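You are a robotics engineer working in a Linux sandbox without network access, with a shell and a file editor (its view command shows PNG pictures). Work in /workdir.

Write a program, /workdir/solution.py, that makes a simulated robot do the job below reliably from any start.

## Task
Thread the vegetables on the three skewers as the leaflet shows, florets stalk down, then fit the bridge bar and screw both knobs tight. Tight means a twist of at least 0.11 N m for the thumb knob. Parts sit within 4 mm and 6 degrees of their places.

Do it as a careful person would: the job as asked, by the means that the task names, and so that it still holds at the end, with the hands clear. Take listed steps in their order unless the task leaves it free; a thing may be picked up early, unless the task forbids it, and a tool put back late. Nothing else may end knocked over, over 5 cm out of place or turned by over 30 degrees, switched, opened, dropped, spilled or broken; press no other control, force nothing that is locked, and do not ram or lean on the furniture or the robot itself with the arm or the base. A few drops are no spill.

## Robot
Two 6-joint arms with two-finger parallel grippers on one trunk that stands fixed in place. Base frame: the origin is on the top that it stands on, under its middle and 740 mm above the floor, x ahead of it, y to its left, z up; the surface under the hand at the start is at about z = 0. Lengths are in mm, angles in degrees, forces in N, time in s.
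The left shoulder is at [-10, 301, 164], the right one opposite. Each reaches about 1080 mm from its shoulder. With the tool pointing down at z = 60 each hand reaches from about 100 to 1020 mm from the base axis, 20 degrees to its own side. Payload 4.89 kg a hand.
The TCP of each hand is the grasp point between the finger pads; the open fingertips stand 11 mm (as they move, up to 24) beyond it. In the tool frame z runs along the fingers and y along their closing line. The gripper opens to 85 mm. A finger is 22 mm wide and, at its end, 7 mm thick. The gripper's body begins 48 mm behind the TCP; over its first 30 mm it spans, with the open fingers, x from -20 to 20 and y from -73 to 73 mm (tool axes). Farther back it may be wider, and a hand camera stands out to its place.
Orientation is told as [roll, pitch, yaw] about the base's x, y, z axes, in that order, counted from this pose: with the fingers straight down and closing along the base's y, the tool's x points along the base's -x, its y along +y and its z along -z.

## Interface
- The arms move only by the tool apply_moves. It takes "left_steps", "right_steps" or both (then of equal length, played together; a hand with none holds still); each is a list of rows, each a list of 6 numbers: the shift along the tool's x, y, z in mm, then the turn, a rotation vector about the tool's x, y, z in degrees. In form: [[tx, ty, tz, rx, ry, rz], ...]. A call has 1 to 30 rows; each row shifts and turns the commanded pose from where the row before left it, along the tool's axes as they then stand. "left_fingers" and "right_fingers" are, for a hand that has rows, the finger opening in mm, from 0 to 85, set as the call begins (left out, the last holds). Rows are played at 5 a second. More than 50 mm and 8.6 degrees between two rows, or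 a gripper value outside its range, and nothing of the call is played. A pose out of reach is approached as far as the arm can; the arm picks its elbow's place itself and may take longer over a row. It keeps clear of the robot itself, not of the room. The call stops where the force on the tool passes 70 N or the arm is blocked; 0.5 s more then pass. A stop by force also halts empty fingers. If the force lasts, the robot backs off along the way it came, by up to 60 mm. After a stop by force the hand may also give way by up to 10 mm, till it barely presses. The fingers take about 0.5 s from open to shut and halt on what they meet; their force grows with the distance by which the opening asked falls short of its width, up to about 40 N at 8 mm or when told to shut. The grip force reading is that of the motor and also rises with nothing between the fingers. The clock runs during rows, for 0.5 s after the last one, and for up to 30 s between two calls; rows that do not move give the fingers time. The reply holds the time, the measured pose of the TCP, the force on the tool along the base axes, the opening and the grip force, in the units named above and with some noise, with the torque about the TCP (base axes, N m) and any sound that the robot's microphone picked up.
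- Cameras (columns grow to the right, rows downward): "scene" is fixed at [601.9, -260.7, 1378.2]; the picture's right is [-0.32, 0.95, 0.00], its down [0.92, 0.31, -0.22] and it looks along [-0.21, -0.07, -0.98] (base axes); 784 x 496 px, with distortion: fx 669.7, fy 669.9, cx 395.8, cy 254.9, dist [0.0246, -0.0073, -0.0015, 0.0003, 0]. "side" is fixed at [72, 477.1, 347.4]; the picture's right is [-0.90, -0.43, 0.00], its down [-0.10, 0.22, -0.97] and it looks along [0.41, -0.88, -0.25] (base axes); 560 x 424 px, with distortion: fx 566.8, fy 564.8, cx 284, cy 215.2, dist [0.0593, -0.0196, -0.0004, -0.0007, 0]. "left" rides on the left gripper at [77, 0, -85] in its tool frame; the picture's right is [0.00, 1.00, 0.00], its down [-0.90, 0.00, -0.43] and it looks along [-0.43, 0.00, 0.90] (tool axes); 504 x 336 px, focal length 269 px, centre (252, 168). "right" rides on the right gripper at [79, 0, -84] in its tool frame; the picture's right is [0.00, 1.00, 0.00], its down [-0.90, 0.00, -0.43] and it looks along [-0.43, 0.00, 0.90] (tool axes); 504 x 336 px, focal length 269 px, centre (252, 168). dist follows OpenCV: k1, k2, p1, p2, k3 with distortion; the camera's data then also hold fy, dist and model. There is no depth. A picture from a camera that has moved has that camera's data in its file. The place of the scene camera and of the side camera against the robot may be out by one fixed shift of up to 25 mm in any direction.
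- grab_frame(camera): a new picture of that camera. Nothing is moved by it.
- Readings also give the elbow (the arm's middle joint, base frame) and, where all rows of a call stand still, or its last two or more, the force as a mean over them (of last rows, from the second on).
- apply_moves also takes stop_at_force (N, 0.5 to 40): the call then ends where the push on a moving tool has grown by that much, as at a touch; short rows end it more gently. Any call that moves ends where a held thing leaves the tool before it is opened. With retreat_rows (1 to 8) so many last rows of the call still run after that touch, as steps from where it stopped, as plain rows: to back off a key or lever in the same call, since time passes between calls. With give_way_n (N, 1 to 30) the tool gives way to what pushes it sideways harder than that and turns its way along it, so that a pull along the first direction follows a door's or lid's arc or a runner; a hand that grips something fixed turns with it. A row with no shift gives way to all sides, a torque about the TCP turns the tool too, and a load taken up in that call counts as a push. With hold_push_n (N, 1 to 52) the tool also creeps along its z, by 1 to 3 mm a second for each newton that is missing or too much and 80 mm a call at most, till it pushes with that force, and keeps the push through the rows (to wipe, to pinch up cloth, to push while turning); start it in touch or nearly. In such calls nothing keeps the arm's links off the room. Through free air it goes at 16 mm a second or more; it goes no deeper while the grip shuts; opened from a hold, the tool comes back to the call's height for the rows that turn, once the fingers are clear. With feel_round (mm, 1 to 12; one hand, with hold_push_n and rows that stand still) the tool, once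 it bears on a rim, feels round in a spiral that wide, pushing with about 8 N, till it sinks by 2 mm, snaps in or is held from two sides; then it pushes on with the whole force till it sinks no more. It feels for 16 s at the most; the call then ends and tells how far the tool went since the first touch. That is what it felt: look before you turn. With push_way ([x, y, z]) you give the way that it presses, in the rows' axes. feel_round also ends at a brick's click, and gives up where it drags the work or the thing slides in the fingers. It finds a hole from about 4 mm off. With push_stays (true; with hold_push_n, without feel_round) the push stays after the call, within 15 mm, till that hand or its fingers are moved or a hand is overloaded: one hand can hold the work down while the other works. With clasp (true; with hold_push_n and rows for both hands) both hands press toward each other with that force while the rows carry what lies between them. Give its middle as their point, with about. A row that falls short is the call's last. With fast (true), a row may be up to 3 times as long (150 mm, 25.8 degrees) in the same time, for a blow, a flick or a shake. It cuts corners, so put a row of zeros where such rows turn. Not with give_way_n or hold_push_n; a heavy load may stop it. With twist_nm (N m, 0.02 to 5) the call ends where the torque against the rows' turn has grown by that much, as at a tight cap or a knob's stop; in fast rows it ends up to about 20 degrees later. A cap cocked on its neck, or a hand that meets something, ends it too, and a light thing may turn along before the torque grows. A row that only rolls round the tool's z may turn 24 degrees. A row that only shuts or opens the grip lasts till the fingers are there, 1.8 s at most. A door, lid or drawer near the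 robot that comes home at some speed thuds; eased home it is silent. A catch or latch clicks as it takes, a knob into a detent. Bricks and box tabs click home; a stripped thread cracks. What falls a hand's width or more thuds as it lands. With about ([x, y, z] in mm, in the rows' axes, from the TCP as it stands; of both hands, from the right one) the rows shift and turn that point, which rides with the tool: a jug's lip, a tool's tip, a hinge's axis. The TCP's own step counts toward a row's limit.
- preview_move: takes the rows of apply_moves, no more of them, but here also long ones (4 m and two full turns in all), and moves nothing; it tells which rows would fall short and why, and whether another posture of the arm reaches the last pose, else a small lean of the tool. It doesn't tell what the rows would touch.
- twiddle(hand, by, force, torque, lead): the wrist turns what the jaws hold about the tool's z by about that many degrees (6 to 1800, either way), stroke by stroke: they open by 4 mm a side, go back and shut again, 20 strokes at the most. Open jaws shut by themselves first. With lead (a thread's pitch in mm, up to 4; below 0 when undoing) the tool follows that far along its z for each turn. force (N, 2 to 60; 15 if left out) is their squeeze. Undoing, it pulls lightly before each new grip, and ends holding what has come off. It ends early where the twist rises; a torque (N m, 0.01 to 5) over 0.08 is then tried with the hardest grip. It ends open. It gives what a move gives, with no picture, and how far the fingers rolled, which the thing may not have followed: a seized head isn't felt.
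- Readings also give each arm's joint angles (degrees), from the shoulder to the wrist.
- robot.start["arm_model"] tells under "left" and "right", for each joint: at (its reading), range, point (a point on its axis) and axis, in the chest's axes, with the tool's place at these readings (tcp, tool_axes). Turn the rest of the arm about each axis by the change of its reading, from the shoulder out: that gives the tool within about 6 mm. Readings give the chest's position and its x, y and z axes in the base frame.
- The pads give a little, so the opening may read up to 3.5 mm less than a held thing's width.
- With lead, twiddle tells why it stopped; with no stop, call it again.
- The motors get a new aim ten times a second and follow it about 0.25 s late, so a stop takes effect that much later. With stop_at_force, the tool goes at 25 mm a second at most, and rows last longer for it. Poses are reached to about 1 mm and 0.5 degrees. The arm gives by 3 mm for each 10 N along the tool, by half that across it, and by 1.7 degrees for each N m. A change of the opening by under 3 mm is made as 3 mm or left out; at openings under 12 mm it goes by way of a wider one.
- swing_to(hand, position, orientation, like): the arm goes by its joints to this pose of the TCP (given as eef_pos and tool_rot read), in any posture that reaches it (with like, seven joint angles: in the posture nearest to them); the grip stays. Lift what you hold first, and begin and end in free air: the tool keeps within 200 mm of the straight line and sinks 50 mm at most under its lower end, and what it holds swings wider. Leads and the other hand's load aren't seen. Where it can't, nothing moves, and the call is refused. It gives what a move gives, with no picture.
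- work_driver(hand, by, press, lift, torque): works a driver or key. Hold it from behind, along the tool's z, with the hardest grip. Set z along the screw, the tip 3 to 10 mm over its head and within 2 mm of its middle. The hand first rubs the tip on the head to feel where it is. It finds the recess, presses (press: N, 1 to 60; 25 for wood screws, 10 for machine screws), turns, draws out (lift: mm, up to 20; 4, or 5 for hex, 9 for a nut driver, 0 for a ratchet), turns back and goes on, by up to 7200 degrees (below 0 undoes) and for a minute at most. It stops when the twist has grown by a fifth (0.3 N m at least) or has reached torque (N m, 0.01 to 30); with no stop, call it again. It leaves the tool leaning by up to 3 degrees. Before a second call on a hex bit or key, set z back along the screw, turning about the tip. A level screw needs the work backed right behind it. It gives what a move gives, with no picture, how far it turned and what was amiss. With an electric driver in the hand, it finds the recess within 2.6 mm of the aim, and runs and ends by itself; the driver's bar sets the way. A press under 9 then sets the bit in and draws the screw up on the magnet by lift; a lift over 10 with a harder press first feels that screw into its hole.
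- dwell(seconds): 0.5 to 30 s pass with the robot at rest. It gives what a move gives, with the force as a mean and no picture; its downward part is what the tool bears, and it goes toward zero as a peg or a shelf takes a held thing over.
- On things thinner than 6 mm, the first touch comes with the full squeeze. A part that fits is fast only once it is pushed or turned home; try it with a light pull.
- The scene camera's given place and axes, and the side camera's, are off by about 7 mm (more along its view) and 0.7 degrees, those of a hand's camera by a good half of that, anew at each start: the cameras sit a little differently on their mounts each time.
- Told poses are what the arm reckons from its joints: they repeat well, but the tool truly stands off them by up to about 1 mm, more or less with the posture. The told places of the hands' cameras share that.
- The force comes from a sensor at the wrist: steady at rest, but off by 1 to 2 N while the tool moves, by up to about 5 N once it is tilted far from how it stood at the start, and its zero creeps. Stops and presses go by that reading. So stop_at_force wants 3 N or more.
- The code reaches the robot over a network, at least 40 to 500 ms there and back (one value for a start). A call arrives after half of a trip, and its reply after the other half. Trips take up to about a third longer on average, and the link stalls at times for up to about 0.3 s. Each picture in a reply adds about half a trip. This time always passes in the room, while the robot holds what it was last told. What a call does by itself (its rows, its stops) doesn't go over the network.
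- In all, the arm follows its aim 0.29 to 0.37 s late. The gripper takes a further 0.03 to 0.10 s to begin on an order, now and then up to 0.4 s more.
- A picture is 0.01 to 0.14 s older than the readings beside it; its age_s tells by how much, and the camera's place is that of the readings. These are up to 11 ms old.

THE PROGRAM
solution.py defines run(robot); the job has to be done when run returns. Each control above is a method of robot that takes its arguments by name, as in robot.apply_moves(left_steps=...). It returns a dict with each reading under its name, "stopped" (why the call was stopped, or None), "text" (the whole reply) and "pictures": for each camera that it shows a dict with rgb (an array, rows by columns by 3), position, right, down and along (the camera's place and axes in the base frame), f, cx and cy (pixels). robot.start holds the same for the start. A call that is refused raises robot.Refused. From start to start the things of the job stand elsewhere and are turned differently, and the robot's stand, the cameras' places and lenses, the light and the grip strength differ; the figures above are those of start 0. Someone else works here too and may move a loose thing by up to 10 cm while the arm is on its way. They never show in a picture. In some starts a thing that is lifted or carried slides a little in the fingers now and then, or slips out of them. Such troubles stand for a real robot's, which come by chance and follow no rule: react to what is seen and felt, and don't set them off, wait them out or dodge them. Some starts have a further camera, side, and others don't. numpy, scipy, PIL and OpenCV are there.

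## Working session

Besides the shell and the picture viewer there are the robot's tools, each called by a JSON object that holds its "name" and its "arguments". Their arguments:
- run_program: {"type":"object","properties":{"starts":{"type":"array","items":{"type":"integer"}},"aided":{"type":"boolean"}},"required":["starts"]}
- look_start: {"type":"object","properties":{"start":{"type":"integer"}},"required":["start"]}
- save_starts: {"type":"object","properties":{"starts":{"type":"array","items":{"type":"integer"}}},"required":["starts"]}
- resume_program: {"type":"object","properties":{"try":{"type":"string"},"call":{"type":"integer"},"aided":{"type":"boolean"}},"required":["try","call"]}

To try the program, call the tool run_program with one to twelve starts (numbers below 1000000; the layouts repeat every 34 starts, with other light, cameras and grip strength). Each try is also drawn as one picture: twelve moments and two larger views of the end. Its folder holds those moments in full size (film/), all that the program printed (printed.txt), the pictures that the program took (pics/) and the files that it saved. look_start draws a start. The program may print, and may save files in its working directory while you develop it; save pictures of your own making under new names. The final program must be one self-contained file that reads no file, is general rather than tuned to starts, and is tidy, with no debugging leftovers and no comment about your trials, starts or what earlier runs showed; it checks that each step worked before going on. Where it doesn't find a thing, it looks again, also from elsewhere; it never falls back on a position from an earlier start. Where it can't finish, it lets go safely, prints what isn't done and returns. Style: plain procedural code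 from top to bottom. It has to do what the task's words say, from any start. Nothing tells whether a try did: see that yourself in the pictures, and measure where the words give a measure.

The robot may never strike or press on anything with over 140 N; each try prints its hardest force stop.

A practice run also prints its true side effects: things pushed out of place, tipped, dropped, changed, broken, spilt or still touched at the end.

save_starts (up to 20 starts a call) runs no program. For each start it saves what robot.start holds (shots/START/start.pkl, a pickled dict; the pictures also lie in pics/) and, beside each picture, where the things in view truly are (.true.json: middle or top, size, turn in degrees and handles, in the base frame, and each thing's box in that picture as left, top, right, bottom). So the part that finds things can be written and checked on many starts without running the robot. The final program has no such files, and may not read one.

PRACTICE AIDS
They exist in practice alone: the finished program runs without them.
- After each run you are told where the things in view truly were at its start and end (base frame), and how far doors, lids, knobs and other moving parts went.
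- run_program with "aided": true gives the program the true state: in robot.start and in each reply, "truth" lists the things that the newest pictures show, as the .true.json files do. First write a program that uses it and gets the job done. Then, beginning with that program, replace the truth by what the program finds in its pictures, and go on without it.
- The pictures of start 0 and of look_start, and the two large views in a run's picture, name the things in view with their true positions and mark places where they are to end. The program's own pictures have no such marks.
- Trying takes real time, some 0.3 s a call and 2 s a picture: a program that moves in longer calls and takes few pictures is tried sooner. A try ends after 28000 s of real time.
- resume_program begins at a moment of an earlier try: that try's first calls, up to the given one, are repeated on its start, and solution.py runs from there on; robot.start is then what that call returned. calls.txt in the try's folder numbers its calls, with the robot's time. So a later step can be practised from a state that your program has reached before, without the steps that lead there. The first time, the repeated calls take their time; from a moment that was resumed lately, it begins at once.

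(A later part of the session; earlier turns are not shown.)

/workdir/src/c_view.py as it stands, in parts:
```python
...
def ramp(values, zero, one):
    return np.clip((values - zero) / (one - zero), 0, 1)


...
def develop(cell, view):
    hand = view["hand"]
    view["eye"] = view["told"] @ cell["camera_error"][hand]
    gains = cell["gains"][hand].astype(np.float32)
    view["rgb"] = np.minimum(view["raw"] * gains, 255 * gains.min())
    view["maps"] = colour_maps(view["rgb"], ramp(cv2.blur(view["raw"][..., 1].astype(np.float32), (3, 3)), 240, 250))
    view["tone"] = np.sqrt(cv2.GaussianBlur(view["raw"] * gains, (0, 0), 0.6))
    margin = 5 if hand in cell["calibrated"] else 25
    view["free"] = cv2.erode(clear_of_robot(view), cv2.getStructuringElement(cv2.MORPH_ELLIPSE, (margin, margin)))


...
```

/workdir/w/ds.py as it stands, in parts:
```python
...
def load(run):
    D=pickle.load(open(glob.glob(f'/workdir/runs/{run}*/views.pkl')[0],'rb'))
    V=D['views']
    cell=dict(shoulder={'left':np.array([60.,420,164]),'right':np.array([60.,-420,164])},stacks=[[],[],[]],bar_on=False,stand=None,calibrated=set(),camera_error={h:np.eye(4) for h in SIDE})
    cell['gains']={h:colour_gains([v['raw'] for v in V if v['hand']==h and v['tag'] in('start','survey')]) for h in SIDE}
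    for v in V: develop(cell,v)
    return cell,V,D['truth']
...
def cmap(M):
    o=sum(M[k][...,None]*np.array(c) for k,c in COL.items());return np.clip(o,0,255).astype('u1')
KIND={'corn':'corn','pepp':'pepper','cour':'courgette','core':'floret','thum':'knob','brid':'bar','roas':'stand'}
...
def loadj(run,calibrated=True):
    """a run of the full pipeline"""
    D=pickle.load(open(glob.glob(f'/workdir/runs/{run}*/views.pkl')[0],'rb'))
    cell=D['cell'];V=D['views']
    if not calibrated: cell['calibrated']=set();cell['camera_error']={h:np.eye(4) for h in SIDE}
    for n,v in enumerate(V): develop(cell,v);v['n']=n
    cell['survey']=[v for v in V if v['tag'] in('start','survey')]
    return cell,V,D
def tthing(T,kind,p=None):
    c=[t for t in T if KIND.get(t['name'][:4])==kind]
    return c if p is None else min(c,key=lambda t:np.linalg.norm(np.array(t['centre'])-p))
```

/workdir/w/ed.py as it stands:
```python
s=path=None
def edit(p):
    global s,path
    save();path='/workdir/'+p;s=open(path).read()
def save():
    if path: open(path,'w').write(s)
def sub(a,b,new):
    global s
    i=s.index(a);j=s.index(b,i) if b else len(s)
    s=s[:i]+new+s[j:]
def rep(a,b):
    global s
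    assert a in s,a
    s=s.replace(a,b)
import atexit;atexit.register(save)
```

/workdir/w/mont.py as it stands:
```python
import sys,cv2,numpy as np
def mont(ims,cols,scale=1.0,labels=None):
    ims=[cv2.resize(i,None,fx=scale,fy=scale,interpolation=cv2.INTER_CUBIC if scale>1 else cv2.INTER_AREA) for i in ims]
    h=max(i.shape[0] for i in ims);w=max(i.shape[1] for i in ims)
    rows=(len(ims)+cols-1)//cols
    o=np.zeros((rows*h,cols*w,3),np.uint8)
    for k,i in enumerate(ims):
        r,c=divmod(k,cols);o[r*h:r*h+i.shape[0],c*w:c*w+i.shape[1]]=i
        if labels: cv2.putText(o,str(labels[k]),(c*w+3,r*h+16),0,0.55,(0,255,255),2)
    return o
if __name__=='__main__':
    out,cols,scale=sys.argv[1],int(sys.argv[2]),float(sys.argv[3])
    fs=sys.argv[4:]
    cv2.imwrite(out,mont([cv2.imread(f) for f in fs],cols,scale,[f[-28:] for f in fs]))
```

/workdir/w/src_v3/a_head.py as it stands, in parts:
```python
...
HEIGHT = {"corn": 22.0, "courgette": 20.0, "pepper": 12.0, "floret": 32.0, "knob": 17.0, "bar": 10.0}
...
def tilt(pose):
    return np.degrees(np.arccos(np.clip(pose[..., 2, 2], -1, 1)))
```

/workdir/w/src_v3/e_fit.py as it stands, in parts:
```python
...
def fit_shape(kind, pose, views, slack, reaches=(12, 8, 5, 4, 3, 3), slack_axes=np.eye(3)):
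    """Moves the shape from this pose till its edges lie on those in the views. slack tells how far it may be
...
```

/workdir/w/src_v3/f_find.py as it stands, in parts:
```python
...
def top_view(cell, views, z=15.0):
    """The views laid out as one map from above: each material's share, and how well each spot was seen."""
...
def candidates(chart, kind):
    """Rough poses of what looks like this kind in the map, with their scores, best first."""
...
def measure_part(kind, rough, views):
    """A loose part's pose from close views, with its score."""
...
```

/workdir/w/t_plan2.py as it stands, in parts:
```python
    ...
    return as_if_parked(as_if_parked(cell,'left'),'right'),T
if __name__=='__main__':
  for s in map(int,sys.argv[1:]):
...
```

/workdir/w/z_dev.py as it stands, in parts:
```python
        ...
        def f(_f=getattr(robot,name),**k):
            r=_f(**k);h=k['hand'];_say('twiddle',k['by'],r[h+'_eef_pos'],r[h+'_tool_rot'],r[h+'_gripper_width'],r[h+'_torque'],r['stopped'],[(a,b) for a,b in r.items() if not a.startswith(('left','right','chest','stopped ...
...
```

{"name": "run_program", "arguments": {"starts": [2,32,7,24,15,22], "aided": true}}

```text
start 2: the program ran to its end; ended at 238 s after 204 calls; force stops 0; side effects: none; picture: runs/019_start2/film.png
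truly, at the start (base frame, mm): roasting stand middle [359.0, -118.0, 62.0], turned -90.0 degrees; corn cob round middle [460.0, -27.0, 11.0], turned 166.0 degrees; pepper square middle [296.0, -327.0, 14.0], turned -90.0 degrees; courgette round middle [482.0, 235.0, 10.0], turned -28.0 degrees; cored floret middle [532.0, -428.0, 16.0], turned -172.0 degrees; courgette round middle [405.0, 91.0, 18.0], turned 4.0 degrees; cored floret middle [271.0, -425.0, 24.0], turned -171.0 degrees; corn cob round middle [197.0, 92.0, 11.0], turned 93.0 degrees; pepper square middle [239.0, -226.0, 6.0], turned -94.0 degrees; pepper square middle [464.0, -480.0, 6.0], turned -32.0 degrees; courgette round middle [194.0, -49.0, 10.0], turned 93.0 degrees; cored floret middle [486.0, -250.0, 16.0], turned -162.0 degrees; corn cob round middle [399.0, 188.0, 11.0], turned -36.0 degrees; bridge bar middle [468.0, -140.0, 5.0], turned -90.0 degrees; thumb knob middle [260.0, -75.0, 9.0], turned 22.0 degrees; thumb knob middle [161.0, -144.0, 9.0], turned -122.0 degrees
truly, at the end (base frame, mm): roasting stand middle [359.0, -118.0, 62.0], turned -90.0 degrees; corn cob round middle [460.0, -27.0, 11.0], turned 166.0 degrees; pepper square middle [296.0, -327.0, 14.0], turned -90.0 degrees; courgette round middle [482.0, 235.0, 10.0], turned -28.0 degrees; cored floret middle [532.0, -428.0, 16.0], turned -172.0 degrees; courgette round middle [405.0, 91.0, 18.0], turned 4.0 degrees; cored floret middle [271.0, -425.0, 24.0], turned -171.0 degrees; corn cob round middle [197.0, 92.0, 11.0], turned 93.0 degrees; pepper square middle [239.0, -226.0, 6.0], turned -94.0 degrees; pepper square middle [464.0, -480.0, 6.0], turned -32.0 degrees; courgette round middle [194.0, -49.0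, 10.0], turned 93.0 degrees; cored floret middle [486.0, -250.0, 16.0], turned -162.0 degrees; corn cob round middle [399.0, 188.0, 11.0], turned -36.0 degrees; bridge bar middle [468.0, -140.0, 5.0], turned -90.0 degrees; thumb knob middle [260.0, -75.0, 9.0], turned 22.0 degrees; thumb knob middle [161.0, -144.0, 9.0], turned -122.0 degrees
15 23

start 32: the program ran to its end; ended at 221 s after 184 calls; force stops 0; side effects: none; picture: runs/019_start32/film.png
truly, at the start (base frame, mm): roasting stand middle [353.0, -146.0, 62.0], turned -89.0 degrees; corn cob round middle [236.0, -50.0, 11.0], turned -85.0 degrees; pepper square middle [246.0, -475.0, 6.0], turned -155.0 degrees; courgette round middle [469.0, 260.0, 10.0], turned 37.0 degrees; cored floret middle [485.0, -287.0, 24.0], turned 75.0 degrees; courgette round middle [336.0, 10.0, 17.0], turned -169.0 degrees; cored floret middle [490.0, -192.0, 16.0], turned -10.0 degrees; corn cob round middle [183.0, 80.0, 11.0], turned -44.0 degrees; pepper square middle [471.0, -388.0, 14.0], turned -72.0 degrees; pepper square middle [367.0, -297.0, 14.0], turned 34.0 degrees; courgette round middle [347.0, 217.0, 10.0], turned 141.0 degrees; cored floret middle [164.0, -215.0, 16.0], turned -35.0 degrees; corn cob round middle [407.0, 132.0, 19.0], turned 93.0 degrees; bridge bar middle [460.0, -115.0, 5.0], turned -108.0 degrees; thumb knob middle [142.0, -22.0, 9.0], turned 70.0 degrees; thumb knob middle [222.0, -166.0, 9.0], turned 89.0 degrees
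truly, at the end (base frame, mm): roasting stand middle [353.0, -146.0, 62.0], turned -89.0 degrees; corn cob round middle [236.0, -50.0, 11.0], turned -85.0 degrees; pepper square middle [246.0, -475.0, 6.0], turned -155.0 degrees; courgette round middle [469.0, 260.0, 10.0], turned 37.0 degrees; cored floret middle [485.0, -287.0, 24.0], turned 75.0 degrees; courgette round middle [336.0, 10.0, 17.0], turned -169.0 degrees; cored floret middle [490.0, -192.0, 16.0], turned -10.0 degrees; corn cob round middle [183.0, 80.0, 11.0], turned -44.0 degrees; pepper square middle [471.0, -388.0, 14.0], turned -72.0 degrees; pepper square middle [367.0, -297.0, 14.0], turned 34.0 degrees; courgette round middle [347.0, 217.0, 10.0], turned 141.0 degrees; cored floret middle [164.0, -215.0, 16.0], turned -35.0 degrees; corn cob round middle [407.0, 132.0, 19.0], turned 93.0 degrees; bridge bar middle [460.0, -115.0, 5.0], turned -108.0 degrees; thumb knob middle [142.0, -22.0, 9.0], turned 70.0 degrees; thumb knob middle [222.0, -166.0, 9.0], turned 89.0 degrees
15 20

start 7: the program ran to its end; ended at 269 s after 194 calls; force stops 0; side effects: none; picture: runs/019_start7/film.png
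truly, at the start (base frame, mm): roasting stand middle [350.0, -244.0, 62.0], turned -95.0 degrees; corn cob round middle [174.0, 92.0, 16.0], turned -104.0 degrees; pepper square middle [176.0, -141.0, 6.0], turned 123.0 degrees; courgette round middle [246.0, -226.0, 10.0], turned -166.0 degrees; cored floret middle [467.0, -495.0, 24.0], turned -115.0 degrees; courgette round middle [217.0, -346.0, 10.0], turned 75.0 degrees; cored floret middle [396.0, -480.0, 24.0], turned -156.0 degrees; corn cob round middle [260.0, 9.0, 19.0], turned -80.0 degrees; pepper square middle [148.0, -545.0, 6.0], turned 172.0 degrees; pepper square middle [465.0, -335.0, 6.0], turned 77.0 degrees; courgette round middle [347.0, -45.0, 18.0], turned -85.0 degrees; cored floret middle [401.0, -582.0, 16.0], turned -104.0 degrees; corn cob round middle [586.0, 58.0, 11.0], turned 135.0 degrees; bridge bar middle [469.0, -190.0, 5.0], turned -78.0 degrees; thumb knob middle [257.0, -138.0, 9.0], turned -133.0 degrees; leaflet middle [612.0, -259.0, 133.0], turned -90.0 degrees
truly, at the end (base frame, mm): roasting stand middle [350.0, -244.0, 62.0], turned -95.0 degrees; corn cob round middle [174.0, 92.0, 16.0], turned -104.0 degrees; pepper square middle [176.0, -141.0, 6.0], turned 123.0 degrees; courgette round middle [246.0, -226.0, 10.0], turned -166.0 degrees; cored floret middle [467.0, -495.0, 24.0], turned -115.0 degrees; courgette round middle [217.0, -346.0, 10.0], turned 75.0 degrees; cored floret middle [396.0, -480.0, 24.0], turned -156.0 degrees; corn cob round middle [260.0, 9.0, 19.0], turned -80.0 degrees; pepper square middle [148.0, -545.0, 6.0], turned 172.0 degrees; pepper square middle [465.0, -335.0, 6.0], turned 77.0 degrees; courgette round middle [347.0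, -45.0, 18.0], turned -85.0 degrees; cored floret middle [401.0, -582.0, 16.0], turned -104.0 degrees; corn cob round middle [586.0, 58.0, 11.0], turned 135.0 degrees; bridge bar middle [469.0, -190.0, 5.0], turned -78.0 degrees; thumb knob middle [193.0, -421.0, 9.0], turned 91.0 degrees; thumb knob middle [257.0, -138.0, 9.0], turned -133.0 degrees
15 20

start 24: the program ran to its end; ended at 250 s after 205 calls; force stops 0; side effects: none; picture: runs/019_start24/film.png
truly, at the start (base frame, mm): roasting stand middle [368.0, -140.0, 62.0], turned -90.0 degrees; corn cob round middle [260.0, -91.0, 11.0], turned 47.0 degrees; pepper square middle [181.0, -373.0, 6.0], turned 12.0 degrees; courgette round middle [188.0, 167.0, 10.0], turned 20.0 degrees; cored floret middle [215.0, -197.0, 16.0], turned 69.0 degrees; courgette round middle [565.0, 132.0, 10.0], turned 78.0 degrees; cored floret middle [300.0, -366.0, 24.0], turned -138.0 degrees; corn cob round middle [256.0, 82.0, 19.0], turned -100.0 degrees; pepper square middle [408.0, -473.0, 6.0], turned 2.0 degrees; pepper square middle [453.0, -136.0, 6.0], turned -98.0 degrees; courgette round middle [267.0, -14.0, 14.0], turned -149.0 degrees; cored floret middle [508.0, -411.0, 24.0], turned -167.0 degrees; corn cob round middle [458.0, 240.0, 11.0], turned -120.0 degrees; bridge bar middle [492.0, -144.0, 5.0], turned -93.0 degrees; thumb knob middle [189.0, -114.0, 9.0], turned -175.0 degrees; thumb knob middle [100.0, -54.0, 9.0], turned -76.0 degrees
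truly, at the end (base frame, mm): roasting stand middle [368.0, -140.0, 62.0], turned -90.0 degrees; corn cob round middle [260.0, -91.0, 11.0], turned 47.0 degrees; pepper square middle [181.0, -373.0, 6.0], turned 12.0 degrees; courgette round middle [188.0, 167.0, 10.0], turned 20.0 degrees; cored floret middle [215.0, -197.0, 16.0], turned 69.0 degrees; courgette round middle [565.0, 132.0, 10.0], turned 78.0 degrees; cored floret middle [300.0, -366.0, 24.0], turned -138.0 degrees; corn cob round middle [256.0, 82.0, 19.0], turned -100.0 degrees; pepper square middle [408.0, -473.0, 6.0], turned 2.0 degrees; pepper square middle [453.0, -136.0, 6.0], turned -98.0 degrees; courgette round middle [267.0, -14.0, 14.0], turned -149.0 degrees; cored floret middle [508.0, -411.0, 24.0], turned -167.0 degrees; corn cob round middle [458.0, 240.0, 11.0], turned -120.0 degrees; bridge bar middle [492.0, -144.0, 5.0], turned -93.0 degrees; thumb knob middle [189.0, -114.0, 9.0], turned -175.0 degrees; thumb knob middle [100.0, -54.0, 9.0], turned -76.0 degrees
15 23

start 15: the program ran to its end; ended at 268 s after 203 calls; force stops 0; side effects: none; picture: runs/019_start15/film.png
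truly, at the start (base frame, mm): roasting stand middle [331.0, -119.0, 62.0], turned -90.0 degrees; corn cob round middle [333.0, 106.0, 19.0], turned 141.0 degrees; pepper square middle [207.0, -36.0, 6.0], turned -175.0 degrees; courgette round middle [168.0, 155.0, 10.0], turned 63.0 degrees; cored floret middle [420.0, -352.0, 24.0], turned 134.0 degrees; courgette round middle [347.0, 228.0, 10.0], turned 163.0 degrees; cored floret middle [302.0, -308.0, 24.0], turned -35.0 degrees; corn cob round middle [419.0, 244.0, 11.0], turned -170.0 degrees; pepper square middle [199.0, -134.0, 6.0], turned 36.0 degrees; pepper square middle [161.0, -344.0, 6.0], turned -80.0 degrees; courgette round middle [501.0, 56.0, 15.0], turned 84.0 degrees; cored floret middle [605.0, -474.0, 16.0], turned 129.0 degrees; corn cob round middle [482.0, 178.0, 15.0], turned 91.0 degrees; bridge bar middle [447.0, -160.0, 5.0], turned -78.0 degrees; thumb knob middle [250.0, 248.0, 9.0], turned 24.0 degrees; thumb knob middle [172.0, 26.0, 9.0], turned -169.0 degrees
truly, at the end (base frame, mm): roasting stand middle [331.0, -119.0, 62.0], turned -90.0 degrees; corn cob round middle [333.0, 106.0, 19.0], turned 141.0 degrees; pepper square middle [207.0, -36.0, 6.0], turned -175.0 degrees; courgette round middle [168.0, 155.0, 10.0], turned 63.0 degrees; cored floret middle [420.0, -352.0, 24.0], turned 134.0 degrees; courgette round middle [347.0, 228.0, 10.0], turned 163.0 degrees; cored floret middle [272.0, -361.0, 24.0], turned -37.0 degrees; corn cob round middle [419.0, 244.0, 11.0], turned -170.0 degrees; pepper square middle [199.0, -134.0, 6.0], turned 36.0 degrees; pepper square middle [161.0, -344.0, 6.0], turned -80.0 degrees; courgette round middle [501.0, 56.0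, 15.0], turned 84.0 degrees; cored floret middle [605.0, -474.0, 16.0], turned 129.0 degrees; corn cob round middle [482.0, 178.0, 15.0], turned 91.0 degrees; bridge bar middle [447.0, -160.0, 5.0], turned -78.0 degrees; thumb knob middle [250.0, 248.0, 9.0], turned 24.0 degrees; thumb knob middle [172.0, 26.0, 9.0], turned -169.0 degrees
15 23

start 22: the program ran to its end; ended at 245 s after 185 calls; force stops 0; side effects: none; picture: runs/019_start22/film.png
truly, at the start (base frame, mm): roasting stand middle [374.0, -152.0, 62.0], turned -90.0 degrees; corn cob round middle [274.0, -7.0, 11.0], turned 49.0 degrees; pepper square middle [190.0, -150.0, 6.0], turned -66.0 degrees; courgette round middle [339.0, 82.0, 18.0], turned 5.0 degrees; cored floret middle [202.0, -289.0, 16.0], turned -61.0 degrees; courgette round middle [475.0, -235.0, 10.0], turned -106.0 degrees; cored floret middle [388.0, -374.0, 24.0], turned 122.0 degrees; corn cob round middle [406.0, 187.0, 19.0], turned 84.0 degrees; pepper square middle [373.0, -478.0, 6.0], turned 87.0 degrees; pepper square middle [197.0, -357.0, 6.0], turned 132.0 degrees; courgette round middle [284.0, -110.0, 10.0], turned 99.0 degrees; cored floret middle [546.0, -387.0, 16.0], turned 62.0 degrees; corn cob round middle [153.0, 14.0, 11.0], turned 9.0 degrees; bridge bar middle [452.0, -110.0, 5.0], turned -91.0 degrees; thumb knob middle [153.0, -225.0, 9.0], turned -162.0 degrees; thumb knob middle [254.0, -165.0, 9.0], turned -96.0 degrees
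truly, at the end (base frame, mm): roasting stand middle [374.0, -152.0, 62.0], turned -90.0 degrees; corn cob round middle [274.0, -7.0, 11.0], turned 49.0 degrees; pepper square middle [190.0, -150.0, 6.0], turned -66.0 degrees; courgette round middle [339.0, 82.0, 18.0], turned 5.0 degrees; cored floret middle [202.0, -289.0, 16.0], turned -61.0 degrees; courgette round middle [475.0, -235.0, 10.0], turned -106.0 degrees; cored floret middle [388.0, -374.0, 24.0], turned 122.0 degrees; corn cob round middle [335.0, 152.0, 19.0], turned 90.0 degrees; pepper square middle [373.0, -478.0, 6.0], turned 87.0 degrees; pepper square middle [197.0, -357.0, 6.0], turned 132.0 degrees; courgette round middle [284.0, -110.0, 10.0], turned 99.0 degrees; cored floret middle [546.0, -387.0, 16.0], turned 62.0 degrees; corn cob round middle [153.0, 14.0, 11.0], turned 9.0 degrees; bridge bar middle [452.0, -110.0, 5.0], turned -91.0 degrees; thumb knob middle [153.0, -225.0, 9.0], turned -162.0 degrees; thumb knob middle [254.0, -165.0, 9.0], turned -96.0 degrees
15 20
```

```bash
cd /workdir && cat > w/t_det.py <<'E'
from ds import *
RUNS=['019_start2/','019_start32','019_start7','019_start24','019_start15','019_start22','016_start30','016_start13','014_start12']
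def ld(r): return loadj(r.rstrip('/')+('/..' if 0 else '')) if not r.endswith('/') else loadj(r[:-1]+'/../'+r[:-1].replace('2','[2]')[:0]+r[:-1]) 
def ld(r):
    D=pickle.load(open('/workdir/runs/%s/views.pkl'%r.rstrip('/'),'rb'));cell=D['cell'];V=D['views']
    for n,v in enumerate(V): v['n']=n
    cell.update(stacks=[[],[],[]],bar_on=False)
    return cell,V,D
def survey_test(r):
    cell,V,D=ld(r);sv=[v for v in V[:24] if v['tag']=='survey']
    for v in sv: develop(cell,v)
    ch=cell['chart']=top_view(cell,sv)
    T={tuple(t['centre']):t for v in sv for t in v['all'] or []}
    out=[]
    for k in HEIGHT:
        tr=[np.array(c) for c,t in T.items() if KIND.get(t['name'][:4])==k];C=candidates(ch,k)
        good=[max([s for p,s in C if np.linalg.norm(p[:2,3]-c[:2])<15],default=0) for c in tr]
        bad=[(s,p) for p,s in C if all(np.linalg.norm(p[:2,3]-c[:2])>=15 for c in tr)]
        def what(p):
            t=min(T.values(),key=lambda t:np.linalg.norm(np.array(t['centre'][:2])-p[:2,3]))
            return KIND.get(t['name'][:4],'leaf')[:4] if np.linalg.norm(np.array(t['centre'][:2])-p[:2,3])<20 else '%d,%d'%tuple(p[:2,3]-cell['stand'][:2,3])
        out.append('   %-9s %s | %d: %s'%(k,' '.join('%.2f'%g for g in good),len(bad),' '.join('%.2f(%s)'%(s,what(p)) for s,p in bad[:4])))
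    print(r);print('\n'.join(out))
    return ch
if __name__=='__main__':
    ims=[cmap(survey_test(r))[::-1,::-1][20:250,40:450] for r in RUNS]
    cv2.imwrite('w/a.png',np.vstack([np.hstack(ims[i:i+3]) for i in (0,3,6)]))
E
python w/t_det.py
```

```text
019_start2/
   corn      0.63 0.50 0.60 | 0: 
   courgette 0.75 0.55 0.62 | 8: 0.37(-79,258) 0.37(-79,150) 0.34(109,12) 0.33(-25,-188)
   pepper    0.89 0.86 0.96 | 1: 0.91(1,402)
   floret    0.77 0.58 0.73 | 11: 0.66(cour) 0.60(cour) 0.37(-79,258) 0.37(-79,150)
   knob      0.81 0.79 | 22: 0.76(-40,636) 0.75(-4,636) 0.63(1,543) 0.61(-316,-416)
   bar       0.98 | 58: 0.94(-247,-416) 0.92(220,-416) 0.91(169,-416) 0.91(-190,-416)
019_start32
   corn      0.74 0.75 0.69 | 0: 
   courgette 0.98 0.92 0.96 | 0: 
   pepper    0.95 0.93 0.92 | 1: 0.89(5,431)
   floret    0.79 0.83 0.81 | 0: 
   knob      0.76 0.81 | 18: 0.77(-3,665) 0.66(389,-216) 0.63(5,572) 0.57(8,626)
   bar       0.95 | 64: 0.95(389,-288) 0.87(389,425) 0.82(389,332) 0.78(-237,-384)
019_start7
   corn      0.60 0.53 0.67 | 0: 
   courgette 0.00 0.87 0.68 | 0: 
   pepper    0.92 0.97 0.90 | 1: 0.89(leaf)
   floret    0.87 0.83 0.90 | 1: 0.65(cour)
   knob      0.80 0.95 | 13: 0.56(22,609) 0.45(-43,666) 0.43(10,666) 0.41(94,522)
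   bar       0.94 | 46: 0.95(391,276) 0.86(391,-305) 0.83(391,423) 0.78(106,630)
019_start24
   corn      0.60 0.55 0.60 | 0: 
   courgette 0.76 0.99 0.79 | 5: 0.43(-104,273) 0.39(-98,174) 0.36(-77,-164) 0.31(-68,-275)
   pepper    0.95 0.97 0.89 | 1: 0.89(-8,426)
   floret    0.83 0.72 0.87 | 7: 0.70(cour) 0.44(-98,174) 0.42(cour) 0.41(-104,273)
   knob      0.81 0.89 | 8: 0.75(-11,660) 0.75(-50,660) 0.67(372,-221) 0.61(-8,567)
   bar       0.95 | 46: 0.82(372,348) 0.80(372,-305) 0.69(372,411) 0.69(372,297)
019_start15
   corn      0.57 0.57 0.65 | 0: 
   courgette 0.59 0.77 0.90 | 4: 0.41(-52,151) 0.35(31,-205) 0.26(-67,-166) 0.25(106,10)
   pepper    0.84 0.87 0.92 | 1: 0.88(28,403)
   floret    0.58 0.46 0.66 | 5: 0.62(cour) 0.42(-52,151) 0.35(31,-205) 0.29(cour)
   knob      0.82 0.66 | 19: 0.71(28,637) 0.64(-22,637) 0.64(28,541) 0.58(31,595)
   bar       0.96 | 45: 0.82(286,-415) 0.81(199,-415) 0.80(25,-415) 0.80(154,-415)
019_start22
   corn      0.76 0.68 0.78 | 0: 
   courgette 0.99 0.98 0.99 | 0: 
   pepper    0.95 0.98 0.97 | 1: 0.89(-15,435)
   floret    0.84 0.87 0.89 | 0: 
   knob      0.86 0.84 | 11: 0.76(-57,669) 0.76(-18,669) 0.63(-15,576) 0.57(-12,627)
   bar       0.93 | 47: 0.70(77,669) 0.67(77,636) 0.63(80,588) 0.57(104,-209)
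016_start30
   corn      0.50 0.45 0.51 | 0: 
   courgette 0.71 0.60 0.67 | 2: 0.34(-91,263) 0.27(97,-24)
   pepper    0.94 0.92 0.98 | 1: 0.88(-13,410)
   floret    0.71 0.83 0.87 | 5: 0.66(cour) 0.42(cour) 0.37(cour) 0.35(-91,263)
   knob      0.72 0.68 | 15: 0.57(-10,596) 0.45(367,-234) 0.45(73,503) 0.44(-25,644)
   bar       0.94 | 51: 0.82(85,614) 0.64(364,278) 0.63(367,-309) 0.61(97,-54)
016_start13
   corn      0.65 0.68 0.73 | 1: 0.77(-11,908)
   courgette 0.91 0.80 0.97 | 3: 0.27(-125,299) 0.26(96,5) 0.26(-11,836)
   pepper    0.95 0.90 0.87 | 1: 0.88(-11,422)
   floret    0.85 0.90 0.91 | 5: 0.39(cour) 0.27(cour) 0.27(-122,299) 0.26(96,5)
   knob      0.79 0.87 | 21: 0.54(-92,437) 0.53(-11,599) 0.51(-11,566) 0.50(93,896)
   bar       0.94 | 45: 0.81(84,629) 0.61(366,-300) 0.58(93,539) 0.57(366,413)
014_start12
   corn      0.68 0.65 0.66 | 0: 
   courgette 0.95 0.92 0.96 | 0: 
   pepper    0.88 0.96 0.91 | 1: 0.89(-10,420)
   floret    0.87 0.83 0.87 | 0: 
   knob      0.85 0.88 | 10: 0.75(-10,654) 0.75(-52,654) 0.66(-7,558) 0.56(-4,612)
   bar       0.85 | 42: 0.60(82,534) 0.58(-109,-206) 0.57(373,-302) 0.55(-31,147)
```

View /workdir/w/a.png

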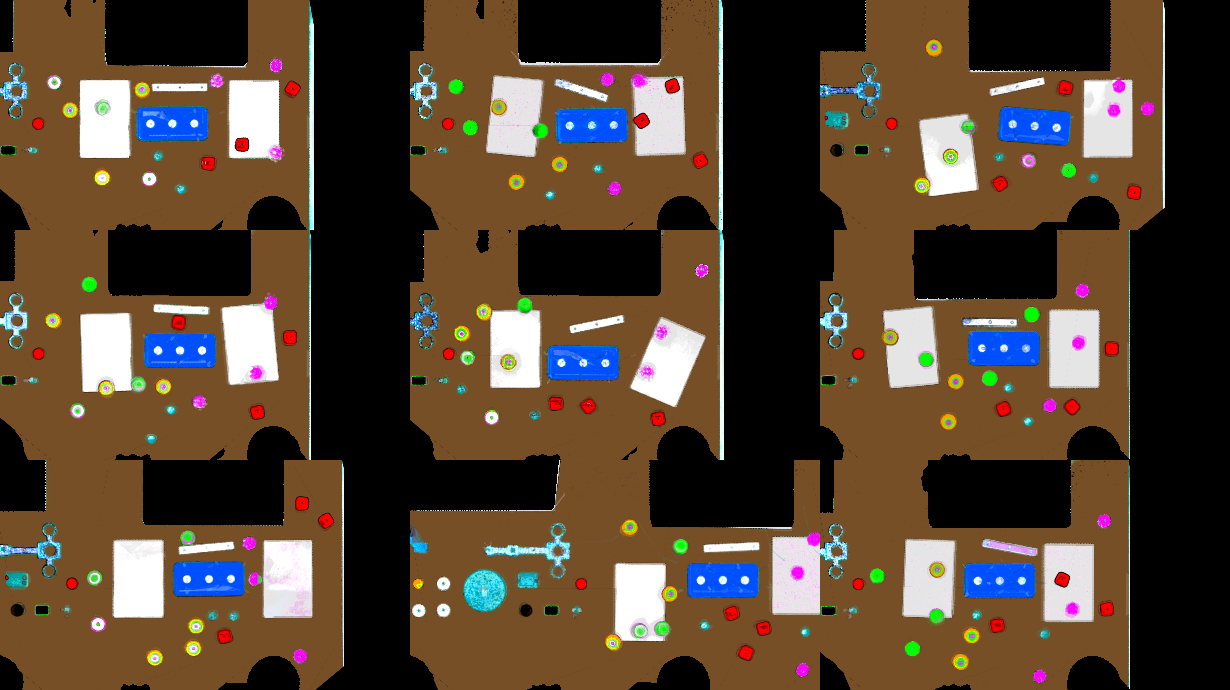

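```bash
cd /workdir && cat > w/e1.py <<'E'
from ed import *
edit('src/c_view.py')
rep('''ramp(cv2.blur(view["raw"][..., 1].astype(np.float32), (3, 3)), 240, 250))''','''ramp(cv2.blur(view["rgb"][..., 1], (3, 3)) / gains.min(), 240, 250))''')
E
cd w && python e1.py && cd .. && cat > w/t_exam.py <<'E'
from t_det import *
import time
def exam(cell,kind,c,views):
    near=[pose for pose,_ in candidates(top_view(cell,views),kind) if np.linalg.norm(pose[:2,3]-c[:2])<25]
    if not near: return None,0,{}
    pose,score=measure_part(kind,near[0],views)
    return pose,score,fit_shape(kind,pose,views,[.1]*6,(3,))[1]
if __name__=='__main__':
  for r in [RUNS[int(a)] for a in sys.argv[1:]]:
    cell,V,D=ld(r);print(r)
    for kind,c,t,ns in D['exam']:
        views=[V[n] for n in ns]
        if not views: print('  no views',kind,c);continue
        for v in views: develop(cell,v)
        if t: t=tthing([x for v in views for x in v['all']],kind,c) if tthing([x for v in views for x in v['all']],kind) else t
        for k in [kind]+({'courgette':['floret'],'floret':['courgette'],'corn':['courgette','floret']}.get(kind,[]) if t else []):
            pose,score,sc=exam(cell,k,c,views);true=t is not None and k==kind
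            if true: print('  T %-9s %.2f %s'%(k,score,fs(sc)),'tilt %d/%d'%(tilt(pose),t['tilt']) if pose is not None else '',(pose[:3,3]-t['centre']).round(1) if pose is not None else '',ns)
            elif score>.3: print('  F %-9s %.2f %s'%(k,score,fs(sc)),'tilt %d'%tilt(pose),kind if t else (c[:2]-cell['stand'][:2,3]).round(),ns)
        for v in views: [v.pop(k) for k in('maps','rgb','tone')]
E
(python w/t_exam.py 0 1 2 > w/o1.txt &  python w/t_exam.py 3 4 5 > w/o2.txt; wait); cat w/o1.txt w/o2.txt | awk '/^019/||/ F /||$3<0.72' 
```

```text
019_start2/
  F knob      0.50 a0.51 b0.53 tilt 78 [-79. 417.] [18, 19]
  F pepper    0.35 a0.35 b0.38 h0.27 tilt 80 [  2. 402.] [20, 21]
  T floret    0.70 a0.58 b0.50 h0.99 tilt 0/0 [-1.1  0.1  0. ] [54, 55]
019_start32
  F knob      0.46 a0.45 b0.47 tilt 79 [-76. 446.] [16, 17]
  F pepper    0.37 a0.33 b0.36 h0.28 tilt 82 [  5. 431.] [18, 19]
019_start7
  F knob      0.42 a0.44 b0.46 tilt 81 [ 23. 610.] [18, 19]
  F knob      0.46 a0.43 b0.45 tilt 99 [-70. 442.] [20, 21]
  F pepper    0.35 a0.33 b0.36 h0.29 tilt 81 [  8. 430.] [22, 23]
019_start24
  F pepper    0.36 a0.32 b0.36 h0.17 tilt 90 [ -8. 426.] [18, 19]
  T floret    0.68 a0.58 b0.53 h0.85 tilt 0/0 [ 0.1 -0.4  0. ] [46, 47]
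  T floret    0.70 a0.59 b0.54 h0.86 tilt 0/0 [-0.6 -0.4  0. ] [52, 53]
  T floret    0.67 a0.55 b0.49 h0.91 tilt 0/0 [-0.4  0.5  0. ] [56, 57]
  T pepper    0.71 a0.59 b0.68 h0.33 tilt 0/0 [-0.6 -0.6 -0. ] [66, 67]
019_start15
  F knob      0.45 a0.40 b0.42 tilt 16 [ 29. 541.] [16, 17]
  F pepper    0.34 a0.43 b0.53 h0.15 tilt 67 [ 29. 403.] [18, 19]
  F floret    0.47 a0.52 b0.58 h0.36 tilt 20 courgette [24, 25]
  T floret    0.00    [46, 47]
  T pepper    0.71 a0.77 b0.82 h0.61 tilt 0/0 [-0.1  0.2 -0. ] [50, 51]
  T floret    0.62 a0.52 b0.48 h0.73 tilt 0/0 [1.3 0.6 0. ] [62, 63]
  F bar       0.37 a0.42 f0.47 h0.27 tilt 12 [  26. -416.] [64, 65]
019_start22
  F knob      0.46 a0.43 b0.45 tilt 87 [-93. 448.] [18, 19]
  F pepper    0.34 a0.33 b0.37 h0.14 tilt 80 [-15. 436.] [20, 21]
  T corn      0.00    [22, 23]
  T floret    0.71 a0.66 b0.64 h0.84 tilt 0/0 [0.5 0.4 0. ] [44, 45]
  T floret    0.63 a0.56 b0.51 h0.83 tilt 0/0 [0.7 0.8 0. ] [50, 51]
  T floret    0.71 a0.60 b0.55 h0.86 tilt 0/0 [0.5 0.8 0. ] [52, 53]
```

```bash
cd /workdir && cat w/o1.txt w/o2.txt | grep " T " | grep -v "0.00  " | python -c "
import sys,re,numpy as np,collections
d=collections.defaultdict(list)
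for l in sys.stdin:
    m=re.search(r'T (\w+) +([\d.]+).*tilt (\d+)/(\d+) \[([^\]]*)\]',l);d[m[1]].append([float(m[2]),int(m[3])-int(m[4])]+list(map(float,m[5].split())))
for k,a in d.items():
    a=np.array(a);print(k,len(a),'score min/med',a[:,0].min(),np.median(a[:,0]),'tilt err',abs(a[:,1]).max(),'rms',np.sqrt((a[:,2:]**2).mean(0)).round(1),'max',abs(a[:,2:]).max(0))
"; grep "T knob\|T bar\|/[1-9]" w/o1.txt w/o2.txt | cut -c10-; grep -n -A12 "=== knob on 0" runs/016_start13/printed.txt | cut -c1-200
```

```text
courgette 18 score min/med 0.73 0.84 tilt err 3.0 rms [0.5 0.5 0.4] max [0.9 1.2 1.4]
corn 17 score min/med 0.79 0.84 tilt err 3.0 rms [0.6 0.6 0.1] max [0.9 1.1 0.2]
knob 12 score min/med 0.87 0.905 tilt err 0.0 rms [0.6 0.5 0.5] max [1.1 1.2 0.5]
bar 6 score min/med 0.9 0.985 tilt err 0.0 rms [0.4 0.4 0. ] max [0.7 0.7 0. ]
pepper 18 score min/med 0.71 0.81 tilt err 0.0 rms [0.6 0.7 0. ] max [1.4 1.5 0. ]
floret 17 score min/med 0.62 0.72 tilt err 0.0 rms [0.9 0.5 0. ] max [2.2 1.1 0. ]
  T knob      0.89 a0.87 b0.91 tilt 0/0 [-0.2  0.4 -0.5] [38, 39]
  T bar       0.99 a0.98 f0.99 h0.99 tilt 0/0 [-0.1  0.3  0. ] [42, 43]
  T knob      0.91 a0.88 b0.92 tilt 0/0 [-0.4  0.3 -0.5] [44, 45]
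  T courgette 0.83 a0.85 b0.90 f0.84 h0.78 tilt 20/23 [ 0.8  0.2 -0.2] [28, 29]
  T knob      0.89 a0.82 b0.85 tilt 0/0 [ 0.8  1.1 -0.5] [30, 31]
  T bar       0.98 a0.97 f0.98 h0.98 tilt 0/0 [-0.1  0.5  0. ] [34, 35]
  T knob      0.87 a0.87 b0.91 tilt 0/0 [ 0.8  1.2 -0.5] [36, 37]
  T corn      0.86 a0.87 b0.85 f0.93 h0.85 tilt 11/14 [ 0.5  0.8 -0.2] [24, 25]
  T knob      0.93 a0.92 b0.96 tilt 0/0 [ 0.6  0.3 -0.5] [34, 35]
  T bar       0.99 a0.98 f0.99 h0.99 tilt 0/0 [ 0.4 -0.1  0. ] [38, 39]
  T knob      0.93 a0.90 b0.94 tilt 0/0 [-0.5  0.2 -0.5] [46, 47]
  T courgette 0.77 a0.77 b0.87 f0.69 h0.78 tilt 12/13 [-0.1  0.5  1.4] [34, 35]
  T knob      0.93 a0.89 b0.93 tilt 0/0 [-0.  -0.3 -0.5] [36, 37]
  T knob      0.92 a0.90 b0.93 tilt 0/0 [ 0.1  0.5 -0.5] [40, 41]
  T bar       0.96 a0.96 f0.98 h0.95 tilt 0/0 [-0.4  0.1  0. ] [44, 45]
  T knob      0.92 a0.91 b0.95 tilt 0/0 [ 0.2 -0.  -0.5] [20, 21]
  T corn      0.86 a0.85 b0.85 f0.85 h0.91 tilt 11/13 [ 0.3 -0.4 -0.2] [26, 27]
  T courgette 0.83 a0.83 b0.94 f0.74 h0.82 tilt 15/17 [0.3 0.1 0.8] [32, 33]
  T knob      0.90 a0.89 b0.94 tilt 0/0 [ 0.  -0.1 -0.5] [36, 37]
  T bar       0.99 a0.98 f0.99 h1.00 tilt 0/0 [ 0.  -0.1 -0. ] [44, 45]
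  T bar       0.90 a0.92 f0.95 h0.86 tilt 0/0 [0.7 0.7 0. ] [34, 35]
  T knob      0.90 a0.87 b0.91 tilt 0/0 [ 0.9  0.1 -0.5] [38, 39]
  T knob      0.90 a0.91 b0.95 tilt 0/0 [ 1.1  0.1 -0.5] [40, 41]
125:1188 1176  === knob on 0
126-1198 1182    measure_part knob [ 232.2 -485.7    8.5] tilt 0.0 yaw 1.0 score 0.93 v[124, 125] err [ 1.2  2.3 -0.5] true tilt 0 yaw -54.0
127-1217 1194   take right ok [-2.7  0.  21.4] askew -20.4 w 26.5 33.4N F [0.1, -0.1, -1.5]
128-1224 1199    STOP ['put_down'] [ 255.2 -426.3   29.4] w 26.5 33.5N F [-0.2, 1.3, -0.1] stopped in row 17 (right hand): the force on the tool changed by as much as was asked; the commanded pose now
129-1228 1201   put_down [ 255.  -426.1   99.5]
130-1240 1207    measure_stand [ 370.3 -537.3   -0. ] tilt 0.0 yaw -90.0 err [1.3 1.7 0. ] true tilt 0 yaw -90.0 v129
131-1240 1207   look_round [([212.0, -786.0], 0.87, 0), ([281.0, -93.0], 0.59, 0), ([362.0, 66.0], 0.56, 0), ([359.0, 33.0], 0.51, 0), ([467.0, 363.0], 0.48, 0), ([359.0, 438.0], 0.47, 0), ([494.0, 40
132-1252 1215    measure_part knob [ 252.3 -421.8    8.5] tilt 0.0 yaw 17.0 score 0.82 v[130, 131] err [ 0.3  1.2 -0.5] true tilt 0 yaw -66.0
133-1271 1225   take right ok [-1.  -0.  22.2] askew -9.7 w 26.5 32.9N F [0.0, -1.2, -1.9]
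134-1280 1233    STOP ['put_down'] [ 220.1 -593.5   30.6] w 26.5 33.4N F [0.1, -1.3, -1.5] stopped in row 17 (right hand): the force on the tool changed by as much as was asked; the commanded pose now
135-1284 1235   put_down [ 220.2 -593.4  100.5]
136-1295 1240    measure_stand [ 369.6 -536.2   -0. ] tilt 0.0 yaw -90.7 err [0.6 2.8 0. ] true tilt 0 yaw -90.0 v135
137-1295 1240   look_round [([212.0, -786.0], 0.87, 0), ([281.0, -93.0], 0.59, 0), ([362.0, 66.0], 0.56, 0), ([359.0, 33.0], 0.51, 0), ([467.0, 363.0], 0.48, 0), ([359.0, 438.0], 0.47, 0), ([494.0, 40
```

```bash
cd /workdir && grep -h -B3 -A3 "down to" runs/016_*/printed.txt | cut -c1-190 | grep -A1 "down to" | head -60; grep -h "EXTRA" runs/016_*/printed.txt | cut -c1-200 | head; sed -n 160,185p runs/016_start13/printed.txt | cut -c1-200
```

```text
 675  641     down to [ 369.8 -473.6  121.6] w 36.8 7.5N F [-0.6, 0.3, -0.5] stopped in row 4 (right hand): the force on the tool changed
 675  643    slide_seen 5.9 of 83 v72 err [-0.3 -0.9 -1.7] true tilt 19 yaw -37.0
--
 202  179     down to [ 373.9 -292.7  117.4] w 34.5 14.6N F [0.3, 0.4, -0.6] stopped in row 3 (left hand): the force on the tool changed 
 202  179   enter True spin 0 aim [-0.1 -0.2] (0.0,-0.4)8.8
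 203  180   EXTRA ['fit_part'] [('heard', 'thud')]
1543 1590    slide_seen 0.2 of 25 v158 err [-0.1  0.7 -0.1] true tilt 1 yaw 80.0
1543 1590    measure_stand [ 369.1 -536.9   -0. ] tilt 0.0 yaw -90.1 err [0.1 2.1 0. ] true tilt 0 yaw -90.0 v158
1642 1842    slide_seen 0.6 of 25 v159 err [ 0.1  0.2 -0.1] true tilt 0 yaw 80.0
1642 1842   enter True spin 0 aim [-1.4 -1.4] (0.6,-1.5)0.6 (0.0,-1.8)0.5 (0.4,-0.3)0.7 (1.7,0.3)1.9 (2.7,-0.5)2.9 (2.5,-2.0)1.2 (0.6,-1.7)0.8 (-2.2,-2.3)0.8 (-1.6,-0.5)0.7 (-0.6,1.4)0.6 (0.3,1.7)0.7 
1642 2118    twiddle 720 [368.0, -473.2, 142.5] [-0.1, -0.9, -76.4] 38.8 [0.11, 0.17, 0.0] None [('head pan, tilt', [-60.0, 53.1]), ('fingers rolled', 720.0), ('strokes', 6)]
1694 2364    twiddle 720 [368.3, -472.6, 141.0] [0.0, -0.5, -76.9] 38.8 [0.2, 0.08, 0.03] None [('head pan, tilt', [-60.0, 53.1]), ('fingers rolled', 720.0), ('strokes', 6)]
1747 2627    twiddle 720 [367.4, -473.2, 139.1] [-0.2, -0.4, -76.8] 38.8 [0.36, 0.03, 0.01] None [('head pan, tilt', [-60.0, 53.1]), ('fingers rolled', 720.0), ('strokes', 6)]
1797 2698    twiddle 720 [367.1, -472.8, 139.0] [0.2, -0.4, 175.2] 38.8 [0.13, 0.07, -0.01] the twist at the wrist rose to the torque asked for [('head pan, tilt', [-60.0, 53.1]), ('fingers rolled', 6
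1813 2698   turn_knob True
1817 2701    seen_on_skewer True v160 err [2.2 2.1 0.5] true tilt 0 yaw -30.0
1817 2701  === knob on 2
1835 2712    measure_part knob [ 383.  -634.7   16.5] tilt 61.4 yaw 8.1 score 0.32 v[161, 162] err [167.  -41.7   7.5] true tilt 0 yaw -64.0
1835 2712   examine NOT THERE [ 353.  -639.     8.5]
1847 2719    measure_stand [ 368.7 -537.2    0. ] tilt 0.0 yaw -90.2 err [0.7 1.8 0. ] true tilt 0 yaw -89.0 v164
1847 2719   look_round [([281.0, -93.0], 0.59, 0), ([362.0, 66.0], 0.56, 0), ([359.0, 33.0], 0.51, 0), ([467.0, 363.0], 0.48, 0), ([359.0, 438.0], 0.47, 0), ([494.0, 402.0], 0.43, 0), ([401.0, -636.0]
1862 2729    measure_part knob [ 409.  -623.2   -3.6] tilt 62.9 yaw -88.7 score 0.30 v[165, 166] err [193.  -30.2 -12.6] true tilt 0 yaw -64.0
1862 2729   examine NOT THERE [ 401.  -636.     8.5]
1874 2736    measure_stand [ 368.8 -536.7   -0. ] tilt 0.0 yaw -88.7 err [0.8 2.3 0. ] true tilt 0 yaw -89.0 v168
1874 2736   look_round [([281.0, -93.0], 0.59, 0), ([362.0, 66.0], 0.56, 0), ([359.0, 33.0], 0.51, 0), ([467.0, 363.0], 0.48, 0), ([359.0, 438.0], 0.47, 0), ([494.0, 402.0], 0.43, 0), ([401.0, -636.0]
1887 2745    measure_part knob [ 371.3 -446.     1.7] tilt 84.0 yaw -2.6 score 0.33 v[169, 170] err [   4.3   27.  -118.3] true tilt 0 yaw -30.0
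1887 2745   examine NOT THERE [ 353.  -438.     8.5]
1898 2752    measure_stand [ 368.  -537.4   -0. ] tilt 0.0 yaw -89.5 err [-0.   1.6  0. ] true tilt 0 yaw -89.0 v172
1898 2752   look_round [([281.0, -93.0], 0.59, 0), ([362.0, 66.0], 0.56, 0), ([359.0, 33.0], 0.51, 0), ([467.0, 363.0], 0.48, 0), ([359.0, 438.0], 0.47, 0), ([494.0, 402.0], 0.43, 0), ([401.0, -636.0]
1910 2759    measure_part knob [ 388.5 -443.3   13.2] tilt 67.3 yaw -179.9 score 0.31 v[173, 174] err [  21.5   29.7 -106.8] true tilt 0 yaw -30.0
1910 2759   examine NOT THERE [ 398.  -435.     8.5]
1922 2766    measure_stand [ 367.6 -537.5   -0. ] tilt 0.0 yaw -90.0 err [-0.4  1.5  0. ] true tilt 0 yaw -89.0 v176
```

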